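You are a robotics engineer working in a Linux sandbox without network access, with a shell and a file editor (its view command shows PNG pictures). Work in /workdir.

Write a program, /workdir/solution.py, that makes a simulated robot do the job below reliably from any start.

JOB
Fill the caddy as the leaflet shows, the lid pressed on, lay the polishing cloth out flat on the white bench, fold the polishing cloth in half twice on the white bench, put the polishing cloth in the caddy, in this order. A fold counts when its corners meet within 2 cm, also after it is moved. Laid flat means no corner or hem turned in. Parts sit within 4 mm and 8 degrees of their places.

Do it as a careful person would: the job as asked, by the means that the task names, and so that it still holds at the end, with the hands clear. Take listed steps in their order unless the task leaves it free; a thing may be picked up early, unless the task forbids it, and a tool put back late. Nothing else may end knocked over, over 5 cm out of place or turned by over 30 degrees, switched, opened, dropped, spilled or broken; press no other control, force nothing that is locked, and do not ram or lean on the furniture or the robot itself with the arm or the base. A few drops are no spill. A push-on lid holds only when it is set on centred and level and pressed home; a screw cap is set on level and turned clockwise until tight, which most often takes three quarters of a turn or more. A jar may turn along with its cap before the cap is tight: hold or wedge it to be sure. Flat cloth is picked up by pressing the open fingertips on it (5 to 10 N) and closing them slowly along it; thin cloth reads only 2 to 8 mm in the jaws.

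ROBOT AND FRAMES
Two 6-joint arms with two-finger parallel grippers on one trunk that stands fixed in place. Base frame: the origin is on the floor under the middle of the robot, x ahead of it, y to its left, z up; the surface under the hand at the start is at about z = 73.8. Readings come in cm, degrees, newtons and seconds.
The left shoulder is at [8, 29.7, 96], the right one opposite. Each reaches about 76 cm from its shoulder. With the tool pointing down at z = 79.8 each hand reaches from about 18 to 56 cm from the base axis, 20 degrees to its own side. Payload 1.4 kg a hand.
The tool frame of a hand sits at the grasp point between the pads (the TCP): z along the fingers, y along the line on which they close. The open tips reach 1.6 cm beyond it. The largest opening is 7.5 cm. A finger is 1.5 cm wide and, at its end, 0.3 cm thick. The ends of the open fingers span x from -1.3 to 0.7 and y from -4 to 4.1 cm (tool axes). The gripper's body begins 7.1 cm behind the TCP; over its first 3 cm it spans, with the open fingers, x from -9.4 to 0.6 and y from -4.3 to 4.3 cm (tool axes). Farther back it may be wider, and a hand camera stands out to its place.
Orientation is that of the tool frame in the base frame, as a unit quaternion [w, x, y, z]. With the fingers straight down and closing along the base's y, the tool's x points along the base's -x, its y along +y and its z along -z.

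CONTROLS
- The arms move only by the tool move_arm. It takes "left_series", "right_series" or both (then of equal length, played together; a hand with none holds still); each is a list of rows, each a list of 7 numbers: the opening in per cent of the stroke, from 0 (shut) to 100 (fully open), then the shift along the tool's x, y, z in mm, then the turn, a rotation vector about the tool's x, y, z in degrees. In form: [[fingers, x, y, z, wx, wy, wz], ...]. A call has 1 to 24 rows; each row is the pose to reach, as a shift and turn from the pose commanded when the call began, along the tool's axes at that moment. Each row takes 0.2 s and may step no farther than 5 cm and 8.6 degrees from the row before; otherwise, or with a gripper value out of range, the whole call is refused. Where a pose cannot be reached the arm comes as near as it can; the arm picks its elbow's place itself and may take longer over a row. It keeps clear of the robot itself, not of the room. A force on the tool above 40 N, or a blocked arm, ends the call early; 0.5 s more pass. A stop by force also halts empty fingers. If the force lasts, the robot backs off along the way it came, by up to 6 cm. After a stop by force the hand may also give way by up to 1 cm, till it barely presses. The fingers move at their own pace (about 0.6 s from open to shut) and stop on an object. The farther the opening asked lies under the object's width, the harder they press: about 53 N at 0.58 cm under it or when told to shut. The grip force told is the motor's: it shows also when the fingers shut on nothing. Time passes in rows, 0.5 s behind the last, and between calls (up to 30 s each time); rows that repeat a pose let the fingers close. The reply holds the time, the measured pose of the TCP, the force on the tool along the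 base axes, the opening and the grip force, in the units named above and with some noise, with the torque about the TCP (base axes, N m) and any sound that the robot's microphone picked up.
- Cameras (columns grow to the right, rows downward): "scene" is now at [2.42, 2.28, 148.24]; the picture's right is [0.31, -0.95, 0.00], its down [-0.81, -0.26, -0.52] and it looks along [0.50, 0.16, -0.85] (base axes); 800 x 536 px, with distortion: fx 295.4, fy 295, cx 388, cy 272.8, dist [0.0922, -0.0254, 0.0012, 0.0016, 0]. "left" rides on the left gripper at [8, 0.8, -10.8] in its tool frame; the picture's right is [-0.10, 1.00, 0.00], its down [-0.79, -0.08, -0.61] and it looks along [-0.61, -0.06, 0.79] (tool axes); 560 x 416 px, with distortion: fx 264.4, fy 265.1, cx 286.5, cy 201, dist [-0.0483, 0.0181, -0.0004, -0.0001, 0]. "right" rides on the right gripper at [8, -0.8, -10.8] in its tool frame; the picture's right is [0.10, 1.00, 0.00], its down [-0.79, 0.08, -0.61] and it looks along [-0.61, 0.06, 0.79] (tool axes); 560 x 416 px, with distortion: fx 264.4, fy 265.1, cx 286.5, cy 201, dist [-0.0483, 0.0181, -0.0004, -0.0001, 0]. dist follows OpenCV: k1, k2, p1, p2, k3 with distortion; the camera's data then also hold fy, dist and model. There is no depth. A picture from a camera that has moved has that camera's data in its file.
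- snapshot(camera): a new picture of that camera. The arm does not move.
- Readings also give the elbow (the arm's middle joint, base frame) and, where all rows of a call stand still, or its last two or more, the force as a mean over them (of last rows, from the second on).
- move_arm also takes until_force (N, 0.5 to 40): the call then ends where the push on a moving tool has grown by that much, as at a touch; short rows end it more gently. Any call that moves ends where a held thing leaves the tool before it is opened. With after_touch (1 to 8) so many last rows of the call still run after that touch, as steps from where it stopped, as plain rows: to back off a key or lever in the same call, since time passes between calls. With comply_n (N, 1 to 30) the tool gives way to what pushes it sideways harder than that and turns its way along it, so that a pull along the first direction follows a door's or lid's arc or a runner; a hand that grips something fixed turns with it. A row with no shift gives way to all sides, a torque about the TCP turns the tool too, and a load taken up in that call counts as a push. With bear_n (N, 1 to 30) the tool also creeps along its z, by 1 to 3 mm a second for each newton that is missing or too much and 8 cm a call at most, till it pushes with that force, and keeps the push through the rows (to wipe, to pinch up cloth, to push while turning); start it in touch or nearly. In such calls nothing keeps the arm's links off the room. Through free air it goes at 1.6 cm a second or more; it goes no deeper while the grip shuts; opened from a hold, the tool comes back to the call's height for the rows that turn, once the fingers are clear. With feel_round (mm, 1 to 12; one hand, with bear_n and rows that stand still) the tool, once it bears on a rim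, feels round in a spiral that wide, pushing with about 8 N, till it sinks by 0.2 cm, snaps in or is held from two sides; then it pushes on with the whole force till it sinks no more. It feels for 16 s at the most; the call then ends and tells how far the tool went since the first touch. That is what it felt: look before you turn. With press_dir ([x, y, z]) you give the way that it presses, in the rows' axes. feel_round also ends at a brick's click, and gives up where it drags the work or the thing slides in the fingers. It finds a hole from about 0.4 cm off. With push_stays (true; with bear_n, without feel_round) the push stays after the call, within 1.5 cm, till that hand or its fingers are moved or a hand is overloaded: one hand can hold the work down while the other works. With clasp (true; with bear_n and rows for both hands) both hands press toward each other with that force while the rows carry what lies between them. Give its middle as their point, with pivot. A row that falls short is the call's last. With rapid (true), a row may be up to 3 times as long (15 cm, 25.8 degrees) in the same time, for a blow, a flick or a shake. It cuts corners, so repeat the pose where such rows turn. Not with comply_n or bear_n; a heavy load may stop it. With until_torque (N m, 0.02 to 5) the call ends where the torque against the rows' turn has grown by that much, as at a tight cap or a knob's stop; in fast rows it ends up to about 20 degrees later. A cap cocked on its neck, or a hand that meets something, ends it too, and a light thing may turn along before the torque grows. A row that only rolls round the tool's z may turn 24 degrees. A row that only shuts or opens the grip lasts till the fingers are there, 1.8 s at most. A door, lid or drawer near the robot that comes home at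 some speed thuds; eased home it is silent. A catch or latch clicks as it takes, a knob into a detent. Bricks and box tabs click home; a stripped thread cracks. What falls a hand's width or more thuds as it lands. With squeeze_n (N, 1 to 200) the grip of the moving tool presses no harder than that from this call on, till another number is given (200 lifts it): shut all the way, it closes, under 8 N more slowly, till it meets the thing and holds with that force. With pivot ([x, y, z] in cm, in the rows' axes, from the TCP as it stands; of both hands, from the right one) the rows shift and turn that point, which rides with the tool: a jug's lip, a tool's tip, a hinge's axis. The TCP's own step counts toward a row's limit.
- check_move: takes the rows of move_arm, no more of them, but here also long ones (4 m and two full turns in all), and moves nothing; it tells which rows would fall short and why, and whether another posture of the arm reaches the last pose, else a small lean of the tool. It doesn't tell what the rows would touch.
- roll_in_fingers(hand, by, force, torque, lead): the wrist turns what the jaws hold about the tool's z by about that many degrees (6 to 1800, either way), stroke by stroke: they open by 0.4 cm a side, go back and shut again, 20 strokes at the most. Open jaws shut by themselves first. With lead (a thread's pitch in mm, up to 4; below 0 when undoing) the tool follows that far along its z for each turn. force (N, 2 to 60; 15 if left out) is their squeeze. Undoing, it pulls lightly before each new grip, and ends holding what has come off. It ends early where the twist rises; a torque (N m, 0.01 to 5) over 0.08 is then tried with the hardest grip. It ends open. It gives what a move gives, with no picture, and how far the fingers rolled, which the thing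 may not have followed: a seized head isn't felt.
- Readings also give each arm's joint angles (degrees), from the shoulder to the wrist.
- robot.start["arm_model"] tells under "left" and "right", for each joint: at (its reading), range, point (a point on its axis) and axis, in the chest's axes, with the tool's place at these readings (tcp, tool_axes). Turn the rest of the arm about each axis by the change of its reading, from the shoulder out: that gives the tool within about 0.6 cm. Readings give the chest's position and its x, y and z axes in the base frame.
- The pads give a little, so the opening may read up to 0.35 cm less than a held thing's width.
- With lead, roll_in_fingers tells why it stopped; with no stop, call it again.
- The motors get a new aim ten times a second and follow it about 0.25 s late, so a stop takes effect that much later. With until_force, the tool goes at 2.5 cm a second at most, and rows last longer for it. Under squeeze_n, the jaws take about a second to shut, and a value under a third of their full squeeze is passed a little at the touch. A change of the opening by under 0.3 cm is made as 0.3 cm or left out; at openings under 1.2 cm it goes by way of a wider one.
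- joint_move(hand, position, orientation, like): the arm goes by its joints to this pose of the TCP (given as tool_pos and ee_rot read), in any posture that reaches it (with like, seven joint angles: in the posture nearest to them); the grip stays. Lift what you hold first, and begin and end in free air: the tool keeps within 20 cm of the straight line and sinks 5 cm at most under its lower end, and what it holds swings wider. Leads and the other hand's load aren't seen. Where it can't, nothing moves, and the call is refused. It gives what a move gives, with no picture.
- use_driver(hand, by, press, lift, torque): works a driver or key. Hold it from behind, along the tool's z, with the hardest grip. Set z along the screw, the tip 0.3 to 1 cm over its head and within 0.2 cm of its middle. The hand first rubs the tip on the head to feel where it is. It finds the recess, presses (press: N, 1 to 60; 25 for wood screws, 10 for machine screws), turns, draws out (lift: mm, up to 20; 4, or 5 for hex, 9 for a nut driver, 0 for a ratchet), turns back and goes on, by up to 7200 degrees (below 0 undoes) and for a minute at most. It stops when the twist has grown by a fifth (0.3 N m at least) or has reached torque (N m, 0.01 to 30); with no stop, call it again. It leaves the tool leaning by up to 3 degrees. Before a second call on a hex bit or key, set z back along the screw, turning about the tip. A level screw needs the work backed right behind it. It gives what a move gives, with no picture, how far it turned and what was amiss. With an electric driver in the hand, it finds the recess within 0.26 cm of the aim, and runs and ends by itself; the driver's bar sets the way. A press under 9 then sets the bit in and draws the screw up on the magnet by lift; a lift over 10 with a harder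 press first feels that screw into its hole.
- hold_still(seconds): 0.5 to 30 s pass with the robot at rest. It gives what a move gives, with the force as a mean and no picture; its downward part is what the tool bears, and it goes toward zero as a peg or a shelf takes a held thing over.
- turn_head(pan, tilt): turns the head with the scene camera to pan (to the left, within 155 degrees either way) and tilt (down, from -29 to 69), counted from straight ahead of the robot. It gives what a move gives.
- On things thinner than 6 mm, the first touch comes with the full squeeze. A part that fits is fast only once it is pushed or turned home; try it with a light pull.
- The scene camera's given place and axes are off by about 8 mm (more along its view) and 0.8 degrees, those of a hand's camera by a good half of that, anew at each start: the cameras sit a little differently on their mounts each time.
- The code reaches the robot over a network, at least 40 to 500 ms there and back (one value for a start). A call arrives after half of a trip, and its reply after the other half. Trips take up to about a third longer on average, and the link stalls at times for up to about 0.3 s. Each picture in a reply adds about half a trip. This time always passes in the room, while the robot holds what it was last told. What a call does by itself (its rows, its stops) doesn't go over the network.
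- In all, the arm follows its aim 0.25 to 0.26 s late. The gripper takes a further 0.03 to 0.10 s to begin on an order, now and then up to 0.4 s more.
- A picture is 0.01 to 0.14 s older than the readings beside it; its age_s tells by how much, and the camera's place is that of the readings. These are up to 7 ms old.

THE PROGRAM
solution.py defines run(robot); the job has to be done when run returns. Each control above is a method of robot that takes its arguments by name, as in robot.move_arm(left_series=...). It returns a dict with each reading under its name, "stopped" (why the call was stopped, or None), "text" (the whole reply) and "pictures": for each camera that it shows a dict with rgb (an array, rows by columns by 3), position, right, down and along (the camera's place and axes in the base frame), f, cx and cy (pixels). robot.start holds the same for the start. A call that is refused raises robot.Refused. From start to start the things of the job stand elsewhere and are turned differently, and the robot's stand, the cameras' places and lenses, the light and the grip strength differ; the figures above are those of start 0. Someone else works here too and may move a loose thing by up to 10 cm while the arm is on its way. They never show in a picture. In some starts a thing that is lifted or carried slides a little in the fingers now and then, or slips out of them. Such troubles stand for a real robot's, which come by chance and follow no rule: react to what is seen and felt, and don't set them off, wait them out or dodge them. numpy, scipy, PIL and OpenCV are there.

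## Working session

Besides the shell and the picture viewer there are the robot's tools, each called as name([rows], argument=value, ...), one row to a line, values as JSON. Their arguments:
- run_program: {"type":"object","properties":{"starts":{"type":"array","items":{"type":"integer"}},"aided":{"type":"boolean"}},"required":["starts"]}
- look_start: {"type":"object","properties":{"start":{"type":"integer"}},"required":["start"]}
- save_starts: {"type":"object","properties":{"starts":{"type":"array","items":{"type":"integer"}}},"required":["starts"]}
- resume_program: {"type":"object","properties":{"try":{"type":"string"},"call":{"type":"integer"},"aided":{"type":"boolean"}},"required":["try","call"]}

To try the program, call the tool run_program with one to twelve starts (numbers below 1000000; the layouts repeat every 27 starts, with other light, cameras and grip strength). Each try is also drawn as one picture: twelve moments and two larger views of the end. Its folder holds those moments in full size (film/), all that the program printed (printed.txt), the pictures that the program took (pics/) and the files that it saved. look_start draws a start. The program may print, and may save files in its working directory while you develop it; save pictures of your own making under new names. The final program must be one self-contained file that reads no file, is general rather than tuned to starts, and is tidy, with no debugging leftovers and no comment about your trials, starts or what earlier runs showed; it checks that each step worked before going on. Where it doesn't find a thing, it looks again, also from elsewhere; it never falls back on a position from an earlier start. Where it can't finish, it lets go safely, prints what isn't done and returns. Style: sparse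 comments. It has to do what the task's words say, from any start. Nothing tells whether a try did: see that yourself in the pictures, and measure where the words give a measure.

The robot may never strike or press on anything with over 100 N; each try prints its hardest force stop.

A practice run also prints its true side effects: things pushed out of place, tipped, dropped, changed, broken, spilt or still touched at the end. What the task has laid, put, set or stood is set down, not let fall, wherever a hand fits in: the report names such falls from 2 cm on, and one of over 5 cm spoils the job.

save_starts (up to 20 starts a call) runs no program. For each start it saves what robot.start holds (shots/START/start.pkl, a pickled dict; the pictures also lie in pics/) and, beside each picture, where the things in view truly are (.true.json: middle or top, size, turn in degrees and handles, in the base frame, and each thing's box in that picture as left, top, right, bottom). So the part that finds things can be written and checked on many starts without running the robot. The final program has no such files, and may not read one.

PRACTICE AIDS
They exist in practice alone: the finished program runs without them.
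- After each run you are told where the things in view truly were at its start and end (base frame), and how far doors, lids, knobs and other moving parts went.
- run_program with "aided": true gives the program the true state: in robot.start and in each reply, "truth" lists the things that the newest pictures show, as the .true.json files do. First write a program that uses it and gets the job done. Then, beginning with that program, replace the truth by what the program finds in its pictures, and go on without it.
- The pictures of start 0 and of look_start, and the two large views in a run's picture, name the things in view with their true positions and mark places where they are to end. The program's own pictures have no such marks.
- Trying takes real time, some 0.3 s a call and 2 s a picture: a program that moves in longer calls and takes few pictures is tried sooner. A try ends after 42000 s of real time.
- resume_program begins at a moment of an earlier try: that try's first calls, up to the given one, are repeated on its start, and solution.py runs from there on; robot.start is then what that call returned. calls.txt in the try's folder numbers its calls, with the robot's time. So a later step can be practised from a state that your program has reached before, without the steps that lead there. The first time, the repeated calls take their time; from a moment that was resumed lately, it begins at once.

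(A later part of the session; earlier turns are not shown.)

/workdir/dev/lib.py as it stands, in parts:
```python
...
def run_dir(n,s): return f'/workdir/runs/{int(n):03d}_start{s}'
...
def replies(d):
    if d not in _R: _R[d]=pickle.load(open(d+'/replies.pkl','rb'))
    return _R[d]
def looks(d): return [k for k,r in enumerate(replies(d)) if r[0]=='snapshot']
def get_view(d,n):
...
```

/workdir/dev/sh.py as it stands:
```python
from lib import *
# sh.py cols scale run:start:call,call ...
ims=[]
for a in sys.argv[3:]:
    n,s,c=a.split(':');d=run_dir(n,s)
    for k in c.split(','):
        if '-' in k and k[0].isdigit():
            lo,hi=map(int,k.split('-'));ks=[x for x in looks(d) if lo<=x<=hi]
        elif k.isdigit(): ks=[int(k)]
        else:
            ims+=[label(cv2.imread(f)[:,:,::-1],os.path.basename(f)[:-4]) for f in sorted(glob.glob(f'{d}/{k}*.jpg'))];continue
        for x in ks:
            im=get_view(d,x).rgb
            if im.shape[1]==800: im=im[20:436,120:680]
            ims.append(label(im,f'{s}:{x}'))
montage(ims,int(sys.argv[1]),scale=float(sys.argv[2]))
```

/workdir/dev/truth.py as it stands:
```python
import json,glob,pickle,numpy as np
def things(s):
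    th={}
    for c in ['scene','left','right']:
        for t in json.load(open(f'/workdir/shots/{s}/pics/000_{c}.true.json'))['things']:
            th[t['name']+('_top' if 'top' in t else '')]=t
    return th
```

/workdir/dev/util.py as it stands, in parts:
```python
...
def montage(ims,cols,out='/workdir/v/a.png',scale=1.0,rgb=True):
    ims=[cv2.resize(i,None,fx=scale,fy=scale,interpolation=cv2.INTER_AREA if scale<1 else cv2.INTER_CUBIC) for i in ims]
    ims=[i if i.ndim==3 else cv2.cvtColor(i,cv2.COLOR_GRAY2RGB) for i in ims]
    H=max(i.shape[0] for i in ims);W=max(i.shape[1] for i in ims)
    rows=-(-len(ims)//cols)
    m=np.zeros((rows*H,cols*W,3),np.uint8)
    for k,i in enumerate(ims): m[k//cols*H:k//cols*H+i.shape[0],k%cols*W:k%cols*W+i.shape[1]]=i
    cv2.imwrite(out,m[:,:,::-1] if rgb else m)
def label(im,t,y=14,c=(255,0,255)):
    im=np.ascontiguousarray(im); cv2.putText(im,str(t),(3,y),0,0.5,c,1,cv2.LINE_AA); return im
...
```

```bash
cd /workdir/dev; cat util.py; ./tl 70 77; ./tl 70 57; python -c "
from lib import *
d=run_dir(70,57);R=replies(d)
print([(k,R[k][1]['camera'][0]) for k in looks(d) if k>280])"
```

```text
import cv2,numpy as np,pickle,glob,json,sys
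np.set_printoptions(precision=2,suppress=True,linewidth=170)
def montage(ims,cols,out='/workdir/v/a.png',scale=1.0,rgb=True):
    ims=[cv2.resize(i,None,fx=scale,fy=scale,interpolation=cv2.INTER_AREA if scale<1 else cv2.INTER_CUBIC) for i in ims]
    ims=[i if i.ndim==3 else cv2.cvtColor(i,cv2.COLOR_GRAY2RGB) for i in ims]
    H=max(i.shape[0] for i in ims);W=max(i.shape[1] for i in ims)
    rows=-(-len(ims)//cols)
    m=np.zeros((rows*H,cols*W,3),np.uint8)
    for k,i in enumerate(ims): m[k//cols*H:k//cols*H+i.shape[0],k%cols*W:k%cols*W+i.shape[1]]=i
    cv2.imwrite(out,m[:,:,::-1] if rgb else m)
def label(im,t,y=14,c=(255,0,255)):
    im=np.ascontiguousarray(im); cv2.putText(im,str(t),(3,y),0,0.5,c,1,cv2.LINE_AA); return im
def snaps(path,cam=None):
    return [e for e in pickle.load(open(path,'rb')) if e['name']=='snapshot' and (cam is None or e['k']['camera'] in cam)]
def pic(e): return e['r']['pictures'][e['k']['camera']]
7 track None caddy 0.96 [49.68 -31.5 74.36] False
7 track None tin 0.84 [42.24 -8.42 74.38] False
7 track None lid 0.96 [35.36 3.8 74.37] False
7 track None brush 0.86 [60.73 1.07 74.39] False
7 track None flask 0.69 [32.86 -7.6 74.38] False
7 track None cork 0.87 [51.09 -0.59 74.38] False
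7 track None stand 0.83 [56.68 -10.66 74.37] False
9 calibrate left 0.8551737 [0.26 0.14 0.17 -0.07 -1.24 -2.]
11 calibrate left 0.84141654 [0.11 -0.03 0.4 -0.41 -1.13 -2.11]
14 calibrate right 0.8575866 [-0.04 -1.02 0.44 -1.59 -0.15 0.96]
16 calibrate right 0.9182356 [0.1 -1.91 1.92 -2.29 -0.14 0.64]
16 PLAN tin -0.57 right 24 30 60 False
21 at grasp [-0.05 0.04 0.01] [0.8, 0.1, 2.0]
28 align tin [-0.07 -0.12 -0.17 -0.27 0.16 0.09]
30 align tin [0.19 0.06 -0.08 0.4 -0.03 -0.]
32 align tin [-0.02 0.03 -0.17 0.18 0.14 0.07]
34 align tin in [-0. 0.03 1.95 0.29 -0.1 0.07]
36 align tin in [-0.03 0. 1.36 0.11 0.01 0.07]
40 align tin seated [0.02 0.03 0.03 0.35 1.51 60.]
40 PLAN lid -0.57 right 24 50 -30 False
45 at grasp [-0.01 -0.05 0.06] [-0.1, -0.3, 1.4]
52 align lid [-0.01 0.1 0.08 0.13 0.22 -0.06]
54 align lid [0.03 0.12 0.09 0.31 0.09 0.13]
56 align lid [0.07 0.11 -0.01 0.2 -0. -0.03]
58 align lid [-0.07 -0.19 -0.16 -0.35 0.22 0.02]
60 align lid [0.21 0.2 0.09 0.54 -0.14 -0.36]
62 align lid [-0.12 -0.23 -0.18 -0.35 0.33 -0.1]
64 align lid [0.11 0.09 -0.01 0.2 -0.08 0.02]
66 press 4 [59.5 -21.44 81.63] 5.75 [1.1, 0.0, 5.2]
67 press 10 [59.19 -21.48 80.86] 5.75 [-0.9, -0.4, 8.9]
68 press 16 [59.15 -21.54 80.65] 5.75 [-1.5, -0.2, 15.5]
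69 ! {'heard': 'snap'}
69 press 22 [59.06 -21.62 80.46] 5.75 [-7.1, -0.9, 22.5]
73 align lid seated [-0.06 -0.05 0.07 1.54 -1.55 -29.98]
73 PLAN brush -1.74 right 42 30 50 False
80 at grasp [0.09 0.08 0.45] [12.6, 6.5, 0.1]
87 align brush [-0.16 -0.12 0.09 -0. 0.11 -0.1]
89 align brush [-0.09 -0.08 -0.22 -0.05 -0.16 0.21]
91 align brush [-0.15 -0.09 -0.14 0.07 -0.11 0.13]
93 align brush [-0.09 -0. -0.02 0.18 -0.07 -0.06]
95 align brush in [-0.11 -0.05 1.69 -0.18 0.28 -0.03]
101 align brush seated [-0.02 0.03 0.11 -1.04 1.01 50.]
101 PLAN flask -1.41 right -24 90 230 False
106 at grasp [-0.11 0.02 0.01] [-1.6, -2.6, 2.0]
116 align flask [0.16 0.01 0.11 0.67 -0.33 0.3]
118 align flask [0.11 0.02 -0.08 0.81 -0.18 0.02]
120 align flask [0.01 0.03 0.09 0.44 -0.16 0.05]
122 align flask in [-0.14 0.07 2.35 -0.26 0.26 -0.13]
124 align flask in [-0.12 0.01 2.37 -0.14 0.5 0.07]
129 align flask [0.03 0.01 -0.01 -0.06 0.06 0.04]
131 align flask in [-0.19 -0.04 2.49 -0.2 0.67 -0.03]
133 align flask in [-0.19 -0.03 2.48 -0.3 0.63 -0.01]
138 align flask [-0.06 -0.01 0.4 -0.07 0.37 -0.02]
140 align flask [-0.03 -0.01 0.28 -0.13 0.2 -0.07]
142 align flask in [-0.18 0. 2.46 -0.22 0.56 -0.06]
144 align flask in [-0.17 -0.04 2.48 -0.25 0.63 0.02]
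149 align flask [-0.06 -0.01 0.1 -0.04 0.32 0.03]
151 align flask in [-0.09 0.09 1.81 -0.24 0.25 -0.08]
156 align flask seated [0.11 0.06 0.13 -0.03 -0.69 -130.]
156 PLAN cork -2.51 right 34 270 -180 False
7 track None caddy 0.94 [38.69 -29.84 73.57] False
7 track None tin 0.72 [38.41 -8.37 73.58] False
7 track None lid 0.94 [63.67 2.06 73.58] False
7 track None brush 0.79 [36.57 0.11 73.58] False
7 track None flask 0.91 [54.09 -4.16 73.57] False
7 track None cork 0.88 [45.3 -12.83 73.56] False
7 track None stand 0.76 [52.07 -13.9 73.54] False
9 calibrate left 0.74114317 [0.54 -0.23 0.42 1.32 0.86 -2.07]
11 calibrate left 0.722033 [0.46 -0.61 0.77 1.42 0.85 -2.04]
14 calibrate right 0.8488698 [-0.59 0.31 -0.09 1.53 0.4 1.77]
16 calibrate right 0.94700944 [-0.63 0.6 -0.73 2.04 0.52 1.6]
16 PLAN tin -0.02 right 0 10 90 False
18 track right tin 0.81 [42. -4.06 73.27] False
18 SLIP the tin wasn't where it had been seen
20 track None caddy 0.94 [38.37 -30.17 73.29] False
20 track None tin 0.73 [41.81 -4.43 73.3] False
20 track None lid 0.93 [63.43 1.65 73.28] False
20 track None brush 0.80 [36.76 -0.13 73.28] False
20 track None flask 0.90 [53.82 -4.51 73.28] False
20 track None cork 0.90 [45.01 -13.15 73.28] False
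20 track None stand 0.77 [51.78 -14.26 73.28] False
20 PLAN tin -0.03 right 0 10 90 False
27 at grasp [-0.09 -0.09 -0.25] [6.4, 4.4, -1.4]
34 align tin [0.04 0.22 0.23 -0.15 -0.09 0.]
36 align tin [-0.22 -0.01 -0.21 -0.15 0.21 0.24]
38 align tin [-0.1 -0.09 -0. 0.36 0.45 -0.28]
40 align tin [0.06 0.04 -0.02 -0.01 -0.15 -0.07]
42 align tin in [0.1 -0.01 2.07 0.05 -0.23 0.24]
44 align tin in [0.12 -0.02 1.68 0.04 -0.3 -0.26]
48 align tin seated [0.01 -0.06 -0.07 0.33 -0.06 90.]
48 PLAN lid -1.78 right 42 10 0 False
53 at grasp [0.12 -0.12 -0.08] [1.9, 2.8, 1.5]
60 align lid [-0.08 -0.1 -0.27 -0.02 0.26 -0.07]
62 align lid [-0.07 0.14 -0.16 0.03 0.1 -0.17]
64 align lid [-0.01 0.12 0.05 0.12 -0.08 0.33]
66 align lid [0.03 0.05 0.02 0.3 0.14 -0.37]
68 press 4 [48.91 -24.17 78.94] 5.74 [-2.7, 0.1, 3.9]
69 press 10 [48.86 -24.1 78.76] 5.74 [-0.1, 0.8, 11.4]
70 press 16 [48.78 -24.03 78.56] 5.74 [-3.3, -0.6, 19.2]
71 ! {'heard': 'snap'}
71 press 22 [48.52 -24.23 78.12] 5.74 [-4.1, 0.1, 24.1]
75 align lid seated [-0.03 0. 0.03 0.03 -1.19 0.]
75 PLAN brush -0.00 right 0 40 60 False
80 at grasp [0.12 -0.01 0.04] [1.6, 2.8, 3.6]
87 align brush [0.01 0.24 0.17 0.61 -0.59 0.13]
89 align brush [0.09 0.15 -0. 0.47 -0.35 0.14]
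91 align brush [0.02 0.15 0. 0.49 -0.42 -0.02]
93 align brush [0.01 0.12 0.12 0.5 -0.3 -0.]
95 align brush [-0.03 0.1 0.11 0.45 -0.14 -0.01]
97 align brush in [-0.11 -0.07 1.78 0.04 0.19 -0.13]
101 align brush seated [-0.02 -0.05 -0.01 0.67 -0.44 60.]
101 PLAN flask -0.84 right -12 280 -240 False
108 at grasp [-0.16 -0.11 -0.52] [3.7, 1.9, 1.2]
116 align flask [0.03 0.07 0.08 -0.31 -0.1 0.32]
118 align flask [0.12 0.04 0.15 -0.18 -0.17 -0.09]
120 align flask [0.03 -0.02 0.04 -0.14 -0.15 0.03]
122 align flask in [-0.04 0.09 1.66 -0.02 0.04 0.1]
126 align flask seated [0.01 -0.04 0.07 -0.91 0.26 120.]
126 PLAN cork -0.35 right 0 180 -180 False
131 at grasp [0.01 -0.06 0.05] [0.5, 1.1, 2.1]
[(286, 'r'), (289, 'l'), (291, 'l'), (293, 's'), (296, 'l'), (298, 'r'), (307, 'l'), (308, 'r'), (315, 'l'), (317, 'l'), (318, 'r'), (321, 'l'), (322, 'r'), (325, 's'), (328, 'l'), (337, 'l'), (338, 'l'), (340, 'l'), (342, 'l'), (345, 'l'), (348, 'l'), (350, 's'), (352, 'r'), (361, 'r'), (362, 'r'), (367, 's'), (369, 'r'), (379, 'r'), (380, 'r'), (385, 's'), (387, 'r'), (399, 'r'), (400, 'r'), (403, 'r'), (404, 'r'), (407, 'r'), (410, 'r'), (412, 's')]
```

```bash
cd /workdir/dev; python sh.py 3 1 70:57:296,317,321,328,340,342,348,352,410
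```

```text
(no output)
```

View /workdir/v/a.png

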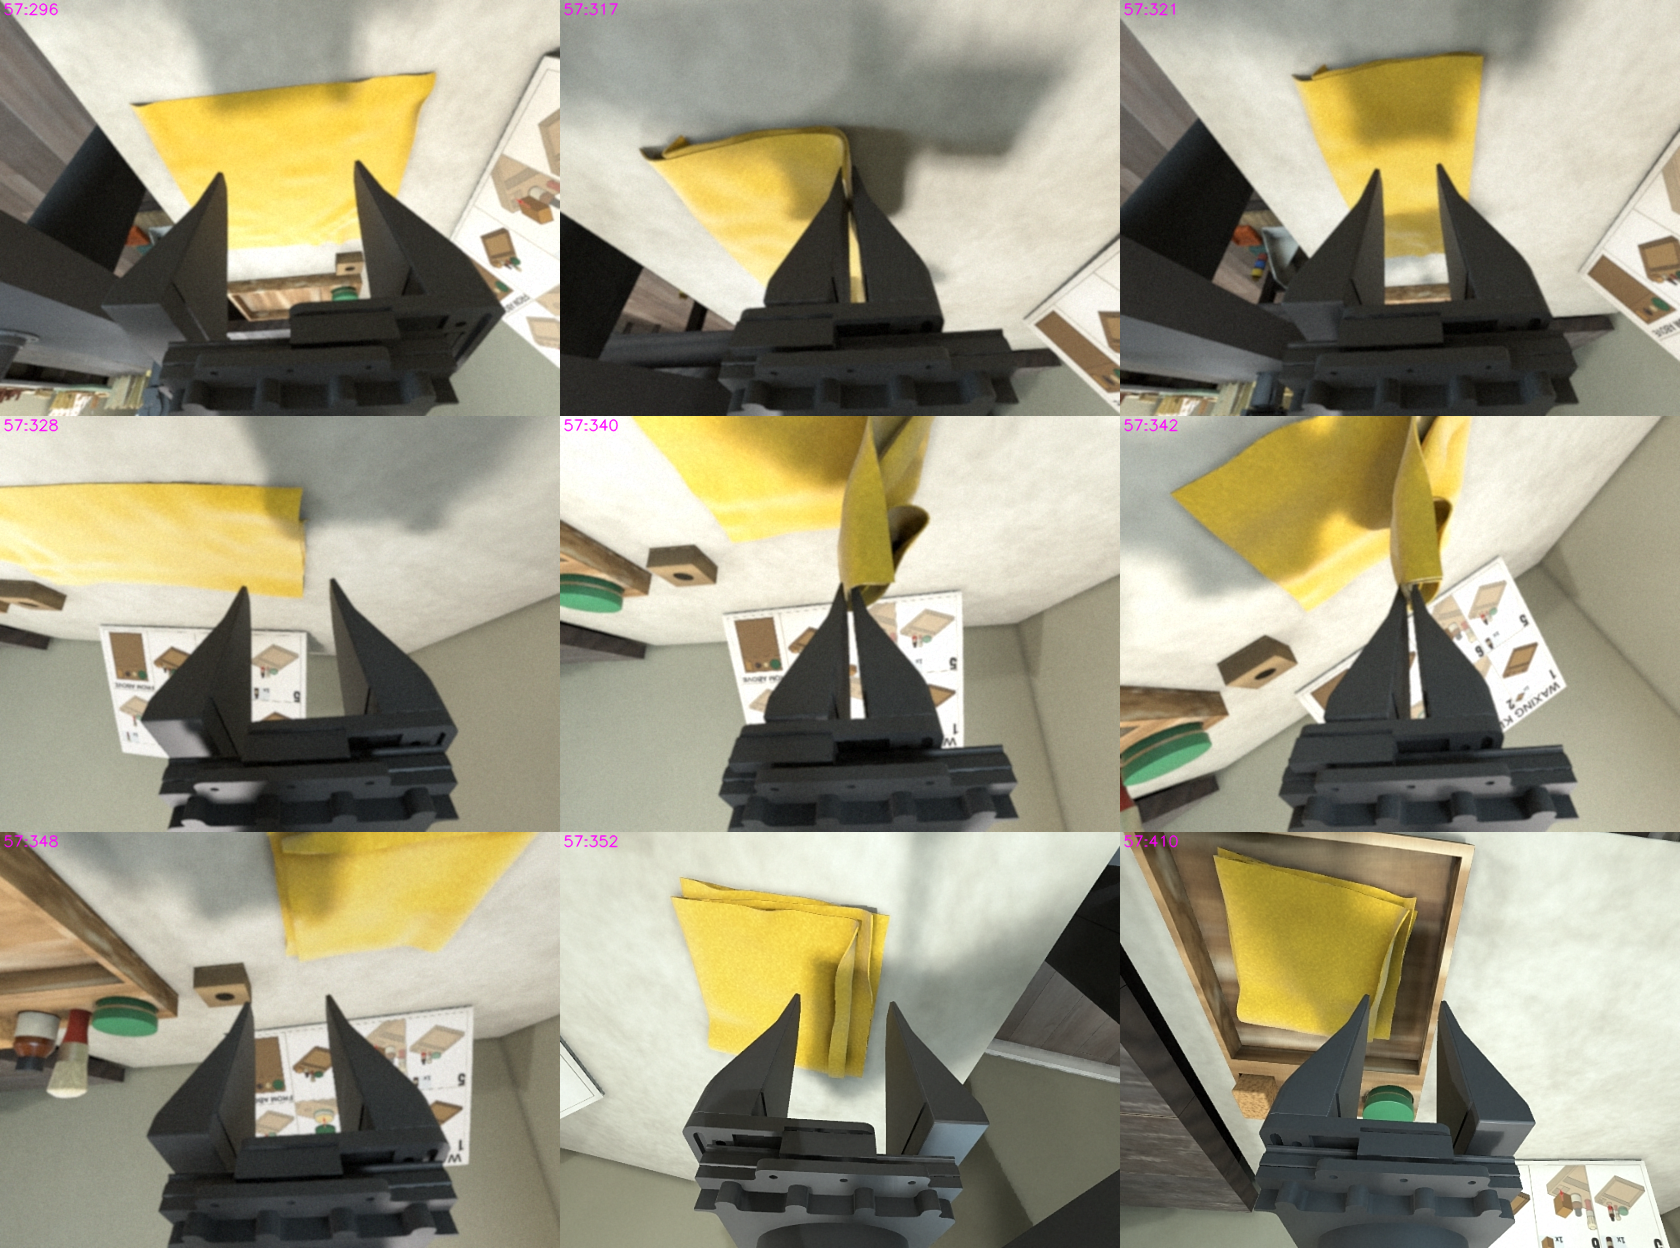

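```bash
cd /workdir/dev; python -c "
from lib import *
d=run_dir(70,57)
for k in (293,325,350,412):
    v=get_view(d,k);print(k,v.truth['polishing cloth'])
"; cat ../runs/070_start57/printed.txt | tail -5; ls ../runs/070_start57 | grep -v jpg; ./lg 70 57 290 420 'follow\|route\| obs \|touch' 170
```

```text
293 {'name': 'polishing cloth', 'centre': [45.8, 8.4, 73.3], 'corners': [[57.5, -7.3, 74.5], [62.0, 21.0, 73.4], [33.2, 25.0, 73.2], [29.7, -4.2, 73.2]], 'top_z': 74.6, 'own_corners': [[29.7, -4.2, 73.2], [33.2, 25.0, 73.2], [62.0, 21.0, 73.4], [57.5, -7.3, 74.5]], 'lies_open': 0.97}
325 {'name': 'polishing cloth', 'centre': [43.8, 7.7, 73.4], 'corners': [[50.0, -7.5, 73.7], [52.3, 21.7, 74.4], [38.1, 22.9, 73.2], [36.3, -6.5, 73.2]], 'top_z': 74.4, 'own_corners': [[36.3, -6.5, 73.2], [38.1, 22.9, 73.2], [41.0, 23.1, 73.2], [38.5, -5.9, 73.2]], 'lies_open': 0.5}
350 {'name': 'polishing cloth', 'centre': [43.2, 0.7, 73.6], 'corners': [[50.0, -7.2, 73.2], [51.1, 7.6, 73.2], [36.2, 8.3, 74.0], [35.8, -5.9, 73.2]], 'top_z': 75.5, 'own_corners': [[35.8, -5.9, 73.2], [36.9, -6.3, 75.1], [37.6, -5.6, 75.5], [38.2, -5.7, 73.2]], 'lies_open': 0.26}
412 {'name': 'polishing cloth', 'centre': [34.2, -29.4, 74.5], 'corners': [[41.5, -23.6, 75.4], [28.6, -21.1, 75.0], [25.5, -34.9, 73.9], [39.7, -38.4, 74.8]], 'top_z': 77.5, 'own_corners': [[29.9, -21.0, 73.8], [28.6, -21.1, 75.0], [29.2, -21.6, 76.4], [30.3, -21.2, 73.8]], 'lies_open': 0.25}
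18:the tin wasn't where it had been seen tin@48 lid@75 brush@101 flask@126 cork@159 a20 163:the cloth wasn't where it had been seen a20 a39 a68 a98 a98 F51 G26 365:a layer of the cloth stayed behind G25 383:a layer of the cloth stayed behind G25 MEET [0.4 1.6] all 2.9 xy 1.7 real 1689s
calls.txt
film
film.png
log.txt
pics
printed.txt
replies.pkl
solution.py
state_brush.pkl
state_cork.pkl
state_flask.pkl
state_lid.pkl
state_s161.pkl
state_s274.pkl
state_s293.pkl
state_s325.pkl
state_s350.pkl
state_s367.pkl
state_s385.pkl
state_tin.pkl
291 529s corner [-0.4 -0.2] seen-true [-0.4 0.1 -0. ]
291 529s lack 0.13 D 41.0/40.4 z [0.1 0.1 0.3 1.4] 1
293 533s CLOTH 0 area 0.98 flaw 0.59 [-0.4 -0.8 -0.1 -0.3] 0.60 0.30 open 0.97 [0.1 0.1 0.3 1.4] 
293 533s STAGE s293
293 533s lay 0.94 l [20 27]>[21 27] roll -85>-84 tilt 12 bank 0 lean 0 r [19 52]>[21 53] roll 47>51 tilt 12 bank 0 lean 0
293 533s sense 1.00 1.00
296 542s corner [0.4 0.3] seen-true [-0.4 0.2 -0.2]
296 542s corner [0. 0.1] seen-true [ 0.4 0.1 -0. ]
298 547s corner [-0. 0.3] seen-true [ 0. 0.3 -0. ]
298 547s corner [0.5 0.3] seen-true [-0.9 0.1 -1.3]
308 565s T half 1.95 1.88 [-11.5 15.1 0.1] [-12.3 -14.6 0.1] [11.9 -14.9 0.8] [11.9 14.4 1.4] MEET [23.5 24.2] all 38.1 xy 38.1
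315 578s T hang 0.29 0.25 [-15.1 -0.9 3.9] [14.3 0.1 2.7] [14.7 0.3 2.6] [-13.9 0.5 2.5] MEET [2.3 0.5] all 29.9 xy 29.9
318 583s T down 0.29 0.25 [-15.1 -0.3 0.1] [14.4 -2.1 0.1] [14.9 0.8 0.1] [-14.2 1.7 0.1] MEET [2.2 2.9] all 30.1 xy 30.1
322 587s T free 3.00 3.05 [-15.1 -0.4 0.1] [14.4 -2.1 0.1] [14.9 0.8 0.1] [-14.2 1.7 0.1] MEET [2.3 2.9] all 30.0 xy 30.0
325 596s CLOTH 1 area 0.51 flaw 0.58 [-0.7 -0.2 0.8 0.1] 0.90 0.30 open 0.50 [0.1 0.1 0.1 0.1] MEET [2.3 2.9] all 30.0 xy 30.0
325 596s STAGE s325
325 596s lay 0.88 l [14 26]>[16 53] roll 9>42 tilt 35 bank 50 lean 18
328 604s corner [0.3 0.6] seen-true [0.1 0.1 0.1]
335 616s pinch left 1.7/0 0.28 [-4. 35. -6.]
337 618s DOWN l z 7.6 0.28 1[-3.3 -2.1 9.2] 2[-2. -2.3 8.9] MEET [2.4 1.3] all 23.6 xy 21.8
338 618s stayed 0.00
340 621s corner [-0.2 0.5] seen-true [-0.1 -0.3 0.1]
342 623s corner [0.2 0.1] seen-true [ 0.1 -0.1 0.1]
345 627s DOWN l z 2.6 0.28 0[-5.3 -1.6 0.1] 1[-4.5 -1.8 2.4] 2[-3.9 -0.4 3.4] 3[-3. -1.3 0.1] MEET [2.3 1.8] all 3.8 xy 2.3
348 632s DOWN l z 9.2 3.98 0[-5.3 -0.2 0.1] 1[-4.2 -0.5 2. ] 2[-3.6 0.2 2.4] 3[-2.9 0.2 0.1] MEET [2.2 2.4] all 2.9 xy 2.4
350 637s CLOTH 2 area 0.26 flaw 0.49 [ 0.1 -0.2 0.2 0.2] 0.70 0.10 open 0.26 [0.1 2. 2.4 0.1] MEET [2.2 2.4] all 2.9 xy 2.4
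350 637s STAGE s350
350 637s lay 0.00 r [12 51]>[ 9 73] roll 46>-20 tilt 0 bank -50 lean 0
352 647s corner [ 0.4 -0.1] seen-true [ 0.2 0.2 -0. ]
359 658s pinch right 1.9/3 0.36 [88. 0. -8.]
361 660s DOWN r z 6.9 0.36 0[-2.5 -2. 7.3] 1[-3.6 -0.9 7.6] 2[-3.1 -0.7 7.9] 3[-3.4 -4.8 0.1] MEET [7.8 0.7] all 8.9 xy 4.2
362 660s stayed 0.42
365 666s SLIP a layer of the cloth stayed behind
367 670s CLOTH 2 area 0.25 flaw 0.55 [-0.5 -0.1 0.3 0. ] 0.80 0.20 open 0.26 [0.1 1.7 1.8 0.1] MEET [2. 2.2] all 2.4 xy 2.4
367 670s STAGE s367
367 670s lay 0.00 r [12 50]>[ 9 73] roll 46>-20 tilt 0 bank -50 lean 0
369 679s corner [ 0.2 -0.3] seen-true [-0.1 -0.4 -1.7]
377 692s pinch right 1.7/2 0.38 [88. 0. -8.]
379 694s DOWN r z 7.1 0.38 0[-3. -3.1 8. ] 1[-4.3 -1.6 8.6] 2[-3.9 -1. 8.9] 3[-4.4 -6.2 0.1] MEET [8.6 0.8] all 10.2 xy 5.2
380 694s stayed 0.67
383 701s SLIP a layer of the cloth stayed behind
385 705s CLOTH 2 area 0.25 flaw 0.62 [-0.6 -0.1 0.1 0.1] 0.90 0.40 open 0.26 [0.1 1.7 1.9 0.1] MEET [2.4 0.6] all 2.5 xy 2.4
385 705s STAGE s385
385 705s lay 0.00 r [12 51]>[ 9 73] roll 46>-20 tilt 0 bank -50 lean 0
387 714s corner [ 0.2 -0.4] seen-true [-0.3 -0.3 -1.8]
392 727s ! {'stopped': 'stopped in row 5 (right hand): the held thing left the tool; the commanded pose is now the measur
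395 732s pinch right 1.7/1 0.42 [88. 0. -8.]
399 735s DOWN r z 7.1 0.42 0[-3.2 -2.4 8.3] 1[-3.8 -1.2 9.2] 2[-3.3 -1.2 9.5] 3[-3.3 -1.8 5.4] MEET [3. 0.6] all 4.1 xy 1.3
400 735s stayed 0.00
404 745s DOWN r z 22.3 0.42 0[ 0.9 -3.2 24.2] 1[-0.3 -4. 24.7] 2[-0.4 -3.4 25.2] 3[ 1.3 -2.9 20.9] MEET [3.3 0.8] all 4.6 xy 1.9
407 754s DOWN r z 2.7 0.41 0[ 1.7 -3. 2.9] 1[ 1.6 -3.9 3.9] 2[ 1.9 -3.3 4.4] 3[ 1.1 -2.5 0.7] MEET [2.3 0.8] all 3.8 xy 1.4
410 758s DOWN r z 9.8 4.00 0[ 0.1 -3. 0.7] 1[ 0. -4.3 1.9] 2[-0.5 -3.7 3.3] 3[-0. -2.6 0.7] MEET [0.4 1.6] all 2.9 xy 1.7
412 762s END MEET [0.4 1.6] all 2.9 xy 1.7
```

```bash
cd /workdir/dev; cat > zm.py <<'E'
from lib import *
# zm.py cols scale x0,y0,x1,y1 run:start:calls...
x0,y0,x1,y1=map(int,sys.argv[3].split(','));ims=[]
for a in sys.argv[4:]:
    n,s,c=a.split(':');d=run_dir(n,s)
    for k in c.split(','): ims.append(label(cv2.resize(get_view(d,int(k)).rgb[y0:y1,x0:x1],None,fx=float(sys.argv[2]),fy=float(sys.argv[2]),interpolation=cv2.INTER_CUBIC),f'{s}:{k}'))
montage(ims,int(sys.argv[1]))
E
python zm.py 4 1.5 150,0,430,280 70:57:337,340,342,345,361,399,404,407; grep -h real ../runs/06[5-9]*/printed.txt | grep -o 'real.*'; for d in ../runs/069_start8 ../runs/070_start*; do echo $d $(tail -1 $d/log.txt | cut -c1-12) $(grep -o 'real.*' $d/printed.txt); done
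```

```text
real 90s
real 1513s
real 2462s
real 2401s
real 1112s
real 2401s
real 2409s
real 2412s
real 2405s
real 2412s
real 2403s
real 2403s
real 2410s
real 17s
real 42s
real 1169s
../runs/069_start8 real 1169s
../runs/070_start53 171 265s END real 309s
../runs/070_start54 real 4586s
../runs/070_start55 real 3617s
../runs/070_start56 225 265s END real 341s
../runs/070_start57 412 762s END real 1689s
../runs/070_start58 real 2742s
../runs/070_start59 406 826s END real 1675s
../runs/070_start62 real 4320s
../runs/070_start63 77 132s END real 157s
../runs/070_start71 71 116s END real 129s
../runs/070_start72 115 183s END real 202s
../runs/070_start77 418 686s END real 1517s
```

View /workdir/v/a.png

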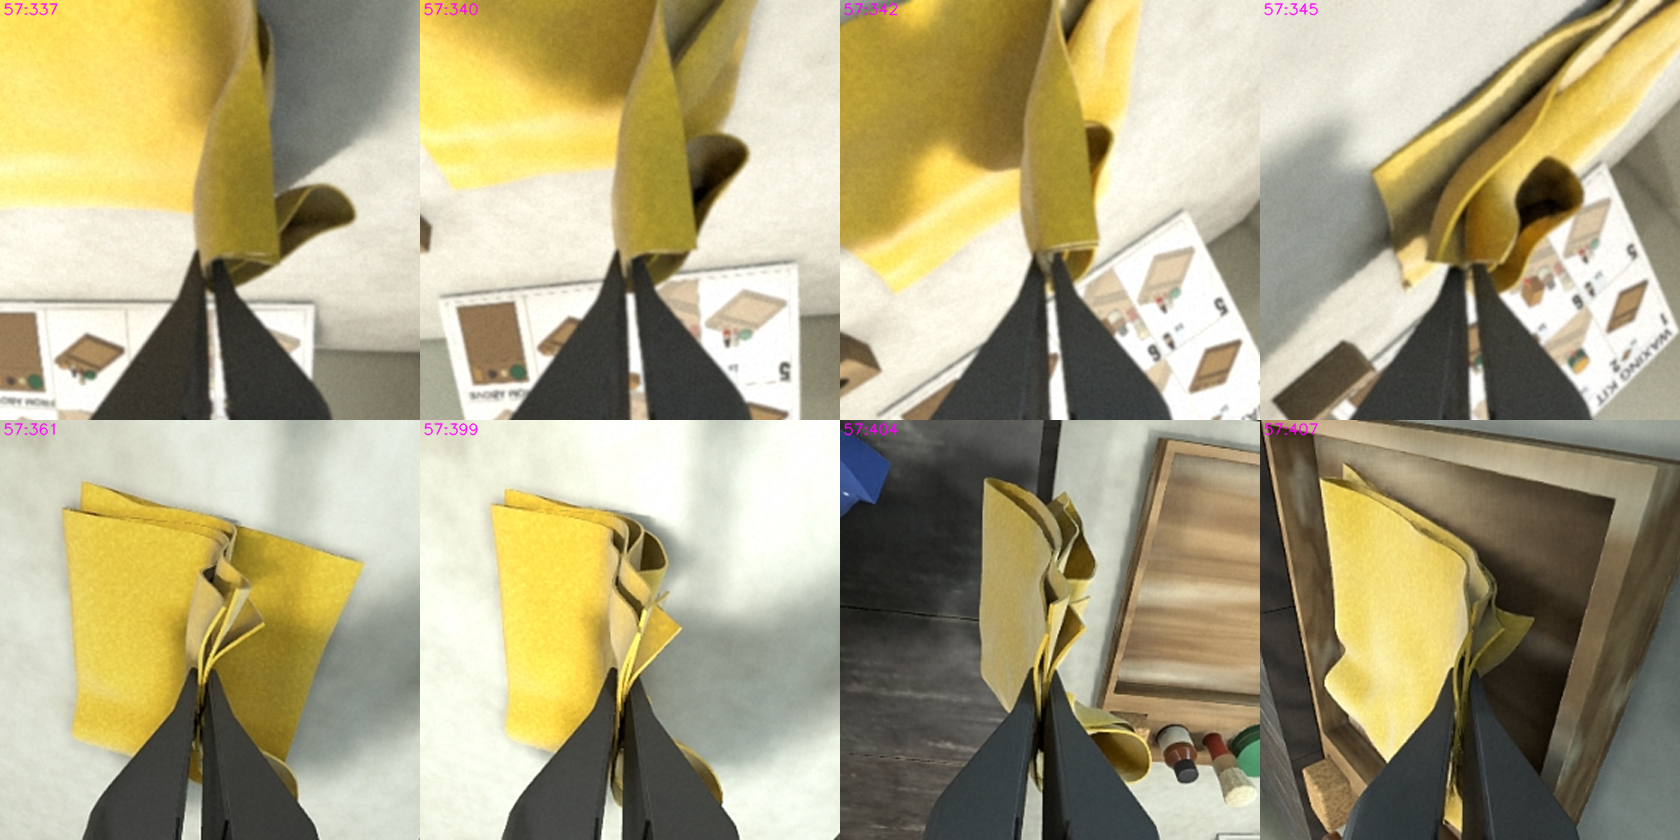

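```bash
cd /workdir/runs; for s in 54 55 57 59 62 77; do echo == $s; grep -h ' T half\| T hang\| T free\| sense' 070_start$s/log.txt | cut -d' ' -f1,3- | sed 's/ all.*//'; done; nproc; free -g | head -2
```

```text
== 54
434 sense 1.00 1.00
451 T half 1.98 2.04 [12.5 14.0 1.3] [11.9 -15.1 0.5] [-13.1 -13.9 0.5] [-11.3 15.0 0.1] MEET [23.8 25. ]
458 T hang 0.79 0.26 [-14.0 1.9 1.7] [13.1 0.3 2.0] [14.8 -1.8 3.0] [-13.8 -0.3 1.5] MEET [2.2 2.9]
465 T free 2.99 2.97 [-14.7 1.5 0.7] [14.3 -0.8 0.1] [14.5 -1.0 0.6] [-14.1 0.3 0.1] MEET [1.5 0.6]
648 sense 1.00 -1.00
664 T half 1.88 2.04 [12.0 -15.0 1.2] [-12.9 -14.0 0.2] [-11.4 15.3 0.1] [12.4 13.7 0.1] MEET [24.9 23.8]
671 T hang 0.33 0.20 [-15.2 -1.9 3.6] [-13.0 0.7 1.7] [15.7 -0.1 1.7] [12.5 1.4 1.5] MEET [3.9 3.5]
678 T free 3.02 3.00 [-14.7 2.0 1.2] [-13.0 1.4 0.1] [16.0 -0.9 0.5] [11.7 -2.4 0.1] MEET [2.1 4.6]
== 55
290 sense 1.00 1.00
304 T half 1.84 1.84 [-11.4 -14.9 0.1] [12.6 -12.7 0.7] [11.4 12.9 2.7] [-12.6 14.7 0.1] MEET [24.  24.2]
311 T hang 0.28 0.21 [14.5 -1.6 2.7] [12.7 0.9 2.8] [-12.2 2.4 3.3] [-15.1 -1.7 0.1] MEET [3.1 6. ]
318 T free 2.98 3.01 [14.7 0.2 1.0] [12.5 0.8 0.3] [-12.7 0.1 0.1] [-14.5 -1.1 1.0] MEET [2.4 2.2]
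619 sense 1.00 1.00
633 T half 1.97 1.96 [12.3 14.8 0.1] [11.3 -13.9 1.4] [-11.5 -15.3 0.1] [-12.1 14.4 0.3] MEET [24.4 22.8]
640 T hang 0.34 0.26 [-14.5 -1.0 1.7] [13.2 3.1 4.1] [15.3 -0.7 3.7] [-14.0 -1.3 1.5] MEET [0.5 4.3]
647 T free 3.04 2.96 [-14.8 0.2 0.3] [14.1 1.4 0.1] [15.1 -0.1 0.1] [-14.3 -1.5 0.3] MEET [1.8 1.8]
== 57
293 sense 1.00 1.00
308 T half 1.95 1.88 [-11.5 15.1 0.1] [-12.3 -14.6 0.1] [11.9 -14.9 0.8] [11.9 14.4 1.4] MEET [23.5 24.2]
315 T hang 0.29 0.25 [-15.1 -0.9 3.9] [14.3 0.1 2.7] [14.7 0.3 2.6] [-13.9 0.5 2.5] MEET [2.3 0.5]
322 T free 3.00 3.05 [-15.1 -0.4 0.1] [14.4 -2.1 0.1] [14.9 0.8 0.1] [-14.2 1.7 0.1] MEET [2.3 2.9]
== 59
320 sense 0.99 1.00
333 T half 1.96 1.99 [12.5 -14.6 0.1] [-11.9 -14.6 0.1] [-12.3 14.9 0.5] [11.6 14.4 0.1] MEET [24.4 24. ]
340 T hang 1.15 0.35 [14.4 0.1 0.9] [14.5 -0.0 2.2] [-14.8 -0.3 1.7] [-14.1 0.2 2.7] MEET [1.3 1.3]
347 T free 3.04 3.04 [14.4 -1.1 0.5] [14.4 -0.2 0.6] [-14.7 -0.5 0.8] [-14.1 1.8 1.0] MEET [0.9 2.4]
== 62
237 sense 1.00 1.00
252 T half 1.84 1.92 [12.3 -15.2 0.8] [-12.2 -14.3 0.1] [-11.3 15.4 0.3] [11.2 14.2 1.6] MEET [24.5 22.6]
259 T hang 0.38 0.28 [15.1 1.0 2.5] [13.9 -0.6 1.8] [-15.4 -1.9 4.0] [-13.6 1.5 2.3] MEET [2.1 4.2]
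266 T free 2.98 2.98 [15.3 2.1 0.1] [13.9 -2.2 0.2] [-15.4 -0.4 0.7] [-13.8 0.5 0.1] MEET [4.5 2. ]
== 77
306 sense 1.00 1.00
320 T half 2.01 2.01 [-12.6 14.9 0.1] [-11.7 -14.8 0.1] [12.2 -14.5 0.4] [12.1 14.4 0.1] MEET [24.6 23.9]
327 T hang 0.34 0.27 [-14.8 -1.0 2.0] [14.4 0.7 3.3] [14.6 1.1 2.5] [-14.1 -0.8 1.9] MEET [0.7 0.9]
334 T free 2.96 2.96 [-14.6 -1.0 1.6] [14.4 0.7 0.3] [14.6 0.5 0.1] [-14.4 -0.3 1.5] MEET [0.7 0.4]
2
               total        used        free      shared  buff/cache   available
Mem:               3           0           3           0           0           3
```

```bash
cd /workdir/runs; for d in 0[3-6]*; do n=$(grep -c 'MEET' $d/log.txt 2>/dev/null); [ "${n:-0}" -gt 0 ] && echo $d $(grep -h 'CLOTH [12]\|END MEET' $d/log.txt | sed 's/.*CLOTH \([12]\).*MEET/F\1/; s/.*END MEET/END/; s/ all [23][0-9]\..*//' | tr '\n' ' ' | cut -c1-200); done
```

```text
031_start7 F1 pairs [3.01 3.01] F2 pairs [17.62 4.47]
032_start7 F1 pairs [3.11 1.49] F1 pairs [3.11 1.49] F1 pairs [3.11 1.49]
034_start7 F1 pairs [4.41 5.84]
035_start7 F1 pairs [0.92 1.1 ] F2 pairs [19.46 0.73] all 19.9
036_start7
037_start7 F1 pairs [3.78 1.03]
039_start7 F1 [10.2 14.3]
040_start7
041_start7 F1 [0.3 0.6] F2 [1.5 0.6] all 1.6 END [17.9 0.9] all 18.5
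043_start7 F2 [1.5 0.6] all 1.6 END [1.6 0.5] all 1.7
044_start10 F1 [1.2 1.2] F1 [1. 1.7] F1 [1. 1.] F1 [1. 1.1] F1 [1. 1.2] F1 [0.9 1.2] F1 [1. 1.6] F1 [1. 1.2] F1 [1. 1.7] F1 [0.9 1. ] F1 [0.8 1.5]
044_start11 F1 [3.1 1.1]
044_start4 END [ 8.9 15.7]
044_start8 F1 [ 5.4 12.8] all 14.3 F1 [3. 1.6] F1 [2.8 1.6] F2 [1.9 1.5] all 3.0
044_start9 F1 [0.6 0.9] F1 [0.6 0.9] F1 [0.6 0.9] F1 [1.2 0.9] F2 [1.5 2.3] all 2.4 END [12.5 6.5] all 13.3
045_start7 F2 [1.5 0.6] all 1.6 F2 [1.5 0.6] all 1.6 F2 [1.5 0.6] all 1.6 F2 [1.5 0.6] all 1.6 F2 [1.5 0.6] all 1.6
046_start0 F1 [2. 0.6] F1 [14.5 1.5] F1 [0.5 1.3] F1 [2.3 1.8]
046_start10 F1 [2.1 4.3] F1 [0.9 9.2] F1 [20.4 18.9] F1 [1.9 0.9] F1 [2. 1.1] F1 [5.8 1. ] F1 [5.6 0.5] F1 [1.7 1.1] F1 [1.3 1.1] F1 [1.5 7.3] F1 [2.1 1.6] F2 [2.1 1.9] all 4.2 F2 [2.4 0.8] all 4.4
046_start11 F1 [4.7 1.5] F1 [1.1 0.9] F1 [0.7 1.3] F1 [2.3 2.8] F1 [1.8 1.6] F1 [1.8 1.6] F1 [1.8 2.4] F1 [2.2 2.7] F1 [2.2 2.8] F2 [2.3 3.5] all 5.4 F2 [2.7 2.4] all 4.5 F2 [2.6 2. ] all 4.2 F2 [ 3.1 16.4] all 1
046_start14 F1 [0.7 5.2] F1 [3.4 4.4] F1 [3.4 4.5] F1 [2.6 3.6] F1 [4.5 1.2] F1 [4.2 0.4]
046_start15 F1 [1.2 0.7] F1 [2.7 2. ] F1 [2.9 1.9] F1 [3.5 1.4]
046_start3 F1 [2.2 6.3] F1 [14.7 24.8]
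046_start4 F1 [1.7 3.3] F1 [26.1 4.5]
046_start8 F1 [1. 1.9] F1 [9.4 2.3] F1 [2.7 2.5] F1 [1.5 0.6] F1 [2.1 1.3] F1 [4.1 3. ] F1 [3.3 0.8] F1 [2.8 1. ] F1 [0.7 0.7] F1 [0.8 1.9] F2 [0.6 1.3] all 1.8 F2 [1.4 0.9] all 2.5
047_start7 F2 [1.5 0.6] all 1.6
048_start7 F2 [1.5 0.6] all 1.6 F2 [0.6 0.5] all 0.9 F2 [0.8 1.3] all 1.5
049_start7 F2 [1.5 0.6] all 1.6 F2 [1.5 0.9] all 1.5 F2 [1.6 0.8] all 1.6 F2 [1.1 0.6] all 2.4 F2 [1.2 0.5] all 1.9 F2 [1.1 1.1] all 1.8
050_start7 F2 [1.5 0.6] all 1.6 F2 [1.3 0.9] all 1.4 F2 [1.4 0.5] all 1.6
051_start7 F1 [1.5 1. ]
052_start0 F1 [1.9 3.1]
052_start1 F1 [1.2 2.9] F2 [1.6 2.6] all 3.5 END [1.6 1.5] all 2.9
052_start10 F1 [0.9 3.1] F2 [1.1 4. ] all 7.2
052_start11 F1 [0.6 1.3] F1 [1.7 2.3] F2 [1.6 2.1] all 6.4
052_start15 F1 [0.9 2.9] F2 [0.8 9.6] all 10.9
052_start3 F1 [1.3 1. ] F2 [1.3 0.9] all 3.1 END [2.2 0.8] all 3.1
052_start4 F1 [0.8 1.4] F2 [1. 1.8] all 10.6 END [1.3 1.5] all 9.4
052_start5 END [7.1 9.3] all 19.9
052_start6 F1 [1.3 0.4] F1 [1.8 1.7] F2 [1.8 1.7] all 3.2 END [1.3 1.2] all 2.0
052_start8 F1 [1. 4.1] F1 [2.4 2.8] F1 [1.6 1.7] F2 [0.9 1. ] all 3.4 F2 [1.4 3.4] all 3.5
052_start9 F1 [2.2 1.8] F1 [2.2 2.7]
053_start11 END [6.1 7.5]
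053_start15 END [6.2 6. ]
053_start3 END [16.2 9.9]
053_start6 END [8.7 6. ]
053_start8 END [9.6 6.4]
053_start9 END [ 7.9 14.8]
054_start3 END [2.7 2.6]
055_start3 END [1.2 1. ]
056_start28 END [8.1 5.6]
056_start30 END [6.7 4.9]
056_start33 END [4.1 4.9]
056_start35 END [6.3 6.1]
056_start37 END [4.1 3.3]
056_start38 END [5. 5.4]
056_start42 END [3.4 4.5]
059_start42 F1 [0.9 0.7] F2 [1.7 2.2] all 6.7
060_start42 F1 [1.5 1.2] F2 [3. 0.9] all 3.1
061_start42 F1 [0.5 0.4] F2 [0.4 3.2] all 3.6
062_start42 F1 [0.4 0.8] F2 [2.3 2.8] all 3.8
063_start42 F2 [0.6 1.8] all 2.9
064_start42 F2 [0.4 7.4] all 8.5
065_start42 F2 [0.6 0.9] all 2.1
066_start18
```

```bash
cd /workdir/dev; ./lg 70 59 347 420 'follow\|route\| obs \|touch\|STAGE' 170; ./lg 70 77 338 420 'follow\|route\| obs \|touch\|STAGE' 170; python sh.py 5 0.7 70:77:341-416 70:59:353-404
```

```text
347 711s T free 3.04 3.04 [14.4 -1.1 0.5] [14.4 -0.2 0.6] [-14.7 -0.5 0.8] [-14.1 1.8 1.0] MEET [0.9 2.4] all 29.1 xy 29.1
351 722s CLOTH 1 area 0.48 flaw 0.93 [-1.2 0. 0. 0.1] 0.50 0.90 open 0.49 [0.5 0.6 0.8 1. ] MEET [0.9 2.4] all 29.1 xy 29.1
351 722s lay 0.24 l [20 23]>[16 49] roll -8>29 tilt 12 bank 50 lean 14
354 731s corner [0. 0.1] seen-true [-0.5 -0.5 -0.5]
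362 744s pinch left 1.8/3 0.24 [-16. 12. -6.]
364 746s DOWN l z 7.9 0.24 0[-5.1 -1.8 7.4] 1[-3.2 -1.7 8.9] MEET [2.5 2.4] all 22.9 xy 21.4
365 746s stayed 0.00
367 749s corner [-0.1 0.2] seen-true [ 0.5 -0.4 -0.6]
369 752s corner [-0.2 0.5] seen-true [ 0.3 0.1 -0.7]
372 756s DOWN l z 2.3 0.24 0[-3. -0.4 3. ] 1[-2.4 0.3 2.7] 2[-4.9 -1.7 1.1] 3[-2.6 -1.1 0.9] MEET [1. 2.4] all 3.6 xy 3.2
375 762s DOWN l z 9.0 4.03 0[-4. 0.5 1.5] 1[-3.1 0. 1.7] 2[-5.3 -0.4 1.1] 3[-3. 0.3 0.9] MEET [1.2 2.3] all 2.4 xy 2.4
378 768s CLOTH 2 area 0.24 flaw 0.98 [-1.3 0.1 -0. 0.1] 0.70 0.70 open 0.25 [1.5 1.7 1.1 0.9] MEET [1.2 2.3] all 2.4 xy 2.4
378 768s lay 0.00 r [14 49]>[24 86] roll -60>7 tilt 0 bank 50 lean 0
380 777s corner [-0.2 0.5] seen-true [ 0.1 0.4 -1. ]
386 791s ! {'stopped': 'stopped in row 2 (right hand): the held thing left the tool; the commanded pose is now the measur
389 796s pinch right 2.7/4 0.53 [-16. 0. 8.]
393 800s DOWN r z 7.2 0.53 0[-2.8 -0.1 9.1] 1[-1.6 -0.1 8.8] 2[-3.9 -0.5 8.2] 3[-2.7 -0.2 7.3] MEET [1.3 1.6] all 2.5 xy 2.4
394 800s stayed 0.00
398 808s DOWN r z 22.1 0.53 0[-2.9 0. 24. ] 1[-1.7 0.1 23.8] 2[-3.9 -0.7 23.1] 3[-2.7 -0.3 22.1] MEET [1.2 1.6] all 2.5 xy 2.4
401 817s DOWN r z 2.7 0.49 0[-2.3 -1.5 4. ] 1[-1.2 -1. 3.8] 2[-3.5 -1.2 3. ] 3[-2.4 -0.1 2.4] MEET [1.2 1.6] all 2.4 xy 2.3
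404 822s DOWN r z 9.6 3.99 0[-2.5 0.1 2. ] 1[-1.4 0.2 1.6] 2[-3.6 0.3 1.8] 3[-2.3 0.9 1.4] MEET [1.2 1.5] all 2.3 xy 2.2
406 826s END MEET [1.2 1.5] all 2.3 xy 2.2
338 563s CLOTH 1 area 0.49 flaw 1.00 [ 0.8 -0. -1.3 -0.2] 0.80 0.60 open 0.48 [1.6 0.3 0.1 1.5] MEET [0.7 0.4] all 29.3 xy 29.3
338 563s lay 0.43 l [21 23]>[15 49] roll -2>32 tilt 24 bank 50 lean 13
341 572s corner [0.3 0.2] seen-true [-0.3 0.1 0.1]
346 580s ! {'stopped': 'stopped in row 2 (left hand): the held thing left the tool; the commanded pose is now the measure
349 585s pinch left 1.9/4 0.24 [-6. 24. -6.]
353 588s DOWN l z 7.6 0.24 1[-4.7 -0.9 9.2] 2[-4.6 -1.4 8.7] MEET [0.8 0.7] all 22.1 xy 21.0
354 588s stayed 0.00
356 590s corner [ 1.1 -0.5] seen-true [ 0.6 -1.4 -1.1]
358 593s corner [-0.9 0.7] seen-true [ 0.3 -0.6 -1.4]
361 596s DOWN l z 3.0 0.27 0[-5.3 -1.5 1.4] 1[-4.1 -2.1 2.4] 2[-4.2 -1.2 2.5] 3[-4.7 -1.4 1.2] MEET [0.6 0.9] all 1.6 xy 1.3
364 600s DOWN l z 9.0 3.94 0[-4.9 -0.1 1. ] 1[-3.7 -0.7 1.8] 2[-3.6 0.2 2.2] 3[-4.4 -0.2 0.8] MEET [0.5 1. ] all 1.8 xy 1.3
366 605s CLOTH 2 area 0.26 flaw 0.46 [ 0.5 -0.1 0.2 0.1] 0.70 0.20 open 0.26 [1. 1.8 2.2 0.8] MEET [0.5 1. ] all 1.8 xy 1.3
366 605s lay 0.01 r [12 46]>[11 77] roll 41>9 tilt 0 bank -50 lean 0
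368 614s corner [ 0.2 -0.3] seen-true [-0.3 0.1 -0.9]
373 622s ! {'stopped': 'stopped in row 2 (right hand): the held thing left the tool; the commanded pose is now the measur
376 625s pinch right 2.2/6 1.33 [85. 0. -8.]
381 630s corner [ 0.1 -0.1] seen-true [-0.3 -0.2 -0.4]
386 638s ! {'stopped': 'stopped in row 2 (right hand): the held thing left the tool; the commanded pose is now the measur
389 641s pinch right 1.9/6 1.29 [85. 0. -8.]
394 645s corner [-0.3 -0.6] seen-true [-0.6 -0.1 -0.3]
398 652s ! {'stopped': 'stopped in row 5 (right hand): the held thing left the tool; the commanded pose is now the measur
401 656s pinch right 1.8/0 0.44 [85. 0. -8.]
405 659s DOWN r z 6.0 0.44 0[-3.7 -1.9 6.7] 1[-4.6 -1.2 6.6] 2[-2.2 -0.7 8.7] 3[-3.9 -2.1 5.9] MEET [0.8 3.3] all 3.6 xy 2.5
406 659s stayed 0.00
410 670s DOWN r z 22.7 0.44 0[-0.3 -3.6 22.9] 1[-1. -4.2 22.8] 2[-1. -1.6 25.3] 3[-0.2 -3.6 22. ] MEET [0.9 3.6] all 3.9 xy 2.6
413 678s DOWN r z 2.6 0.41 0[-0.5 -3.5 1.9] 1[-0.8 -4.1 2.4] 2[ 0.9 -1.5 4.5] 3[-1.1 -3.8 1. ] MEET [1.1 3.7] all 4.6 xy 3.1
416 682s DOWN r z 9.7 4.01 0[-2.4 -3. 0.8] 1[-2.6 -3.6 1.5] 2[-0.2 -1.4 1.2] 3[-3.1 -3.3 0.7] MEET [0.8 3.3] all 3.5 xy 3.5
418 686s END MEET [0.8 3.3] all 3.5 xy 3.5
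```

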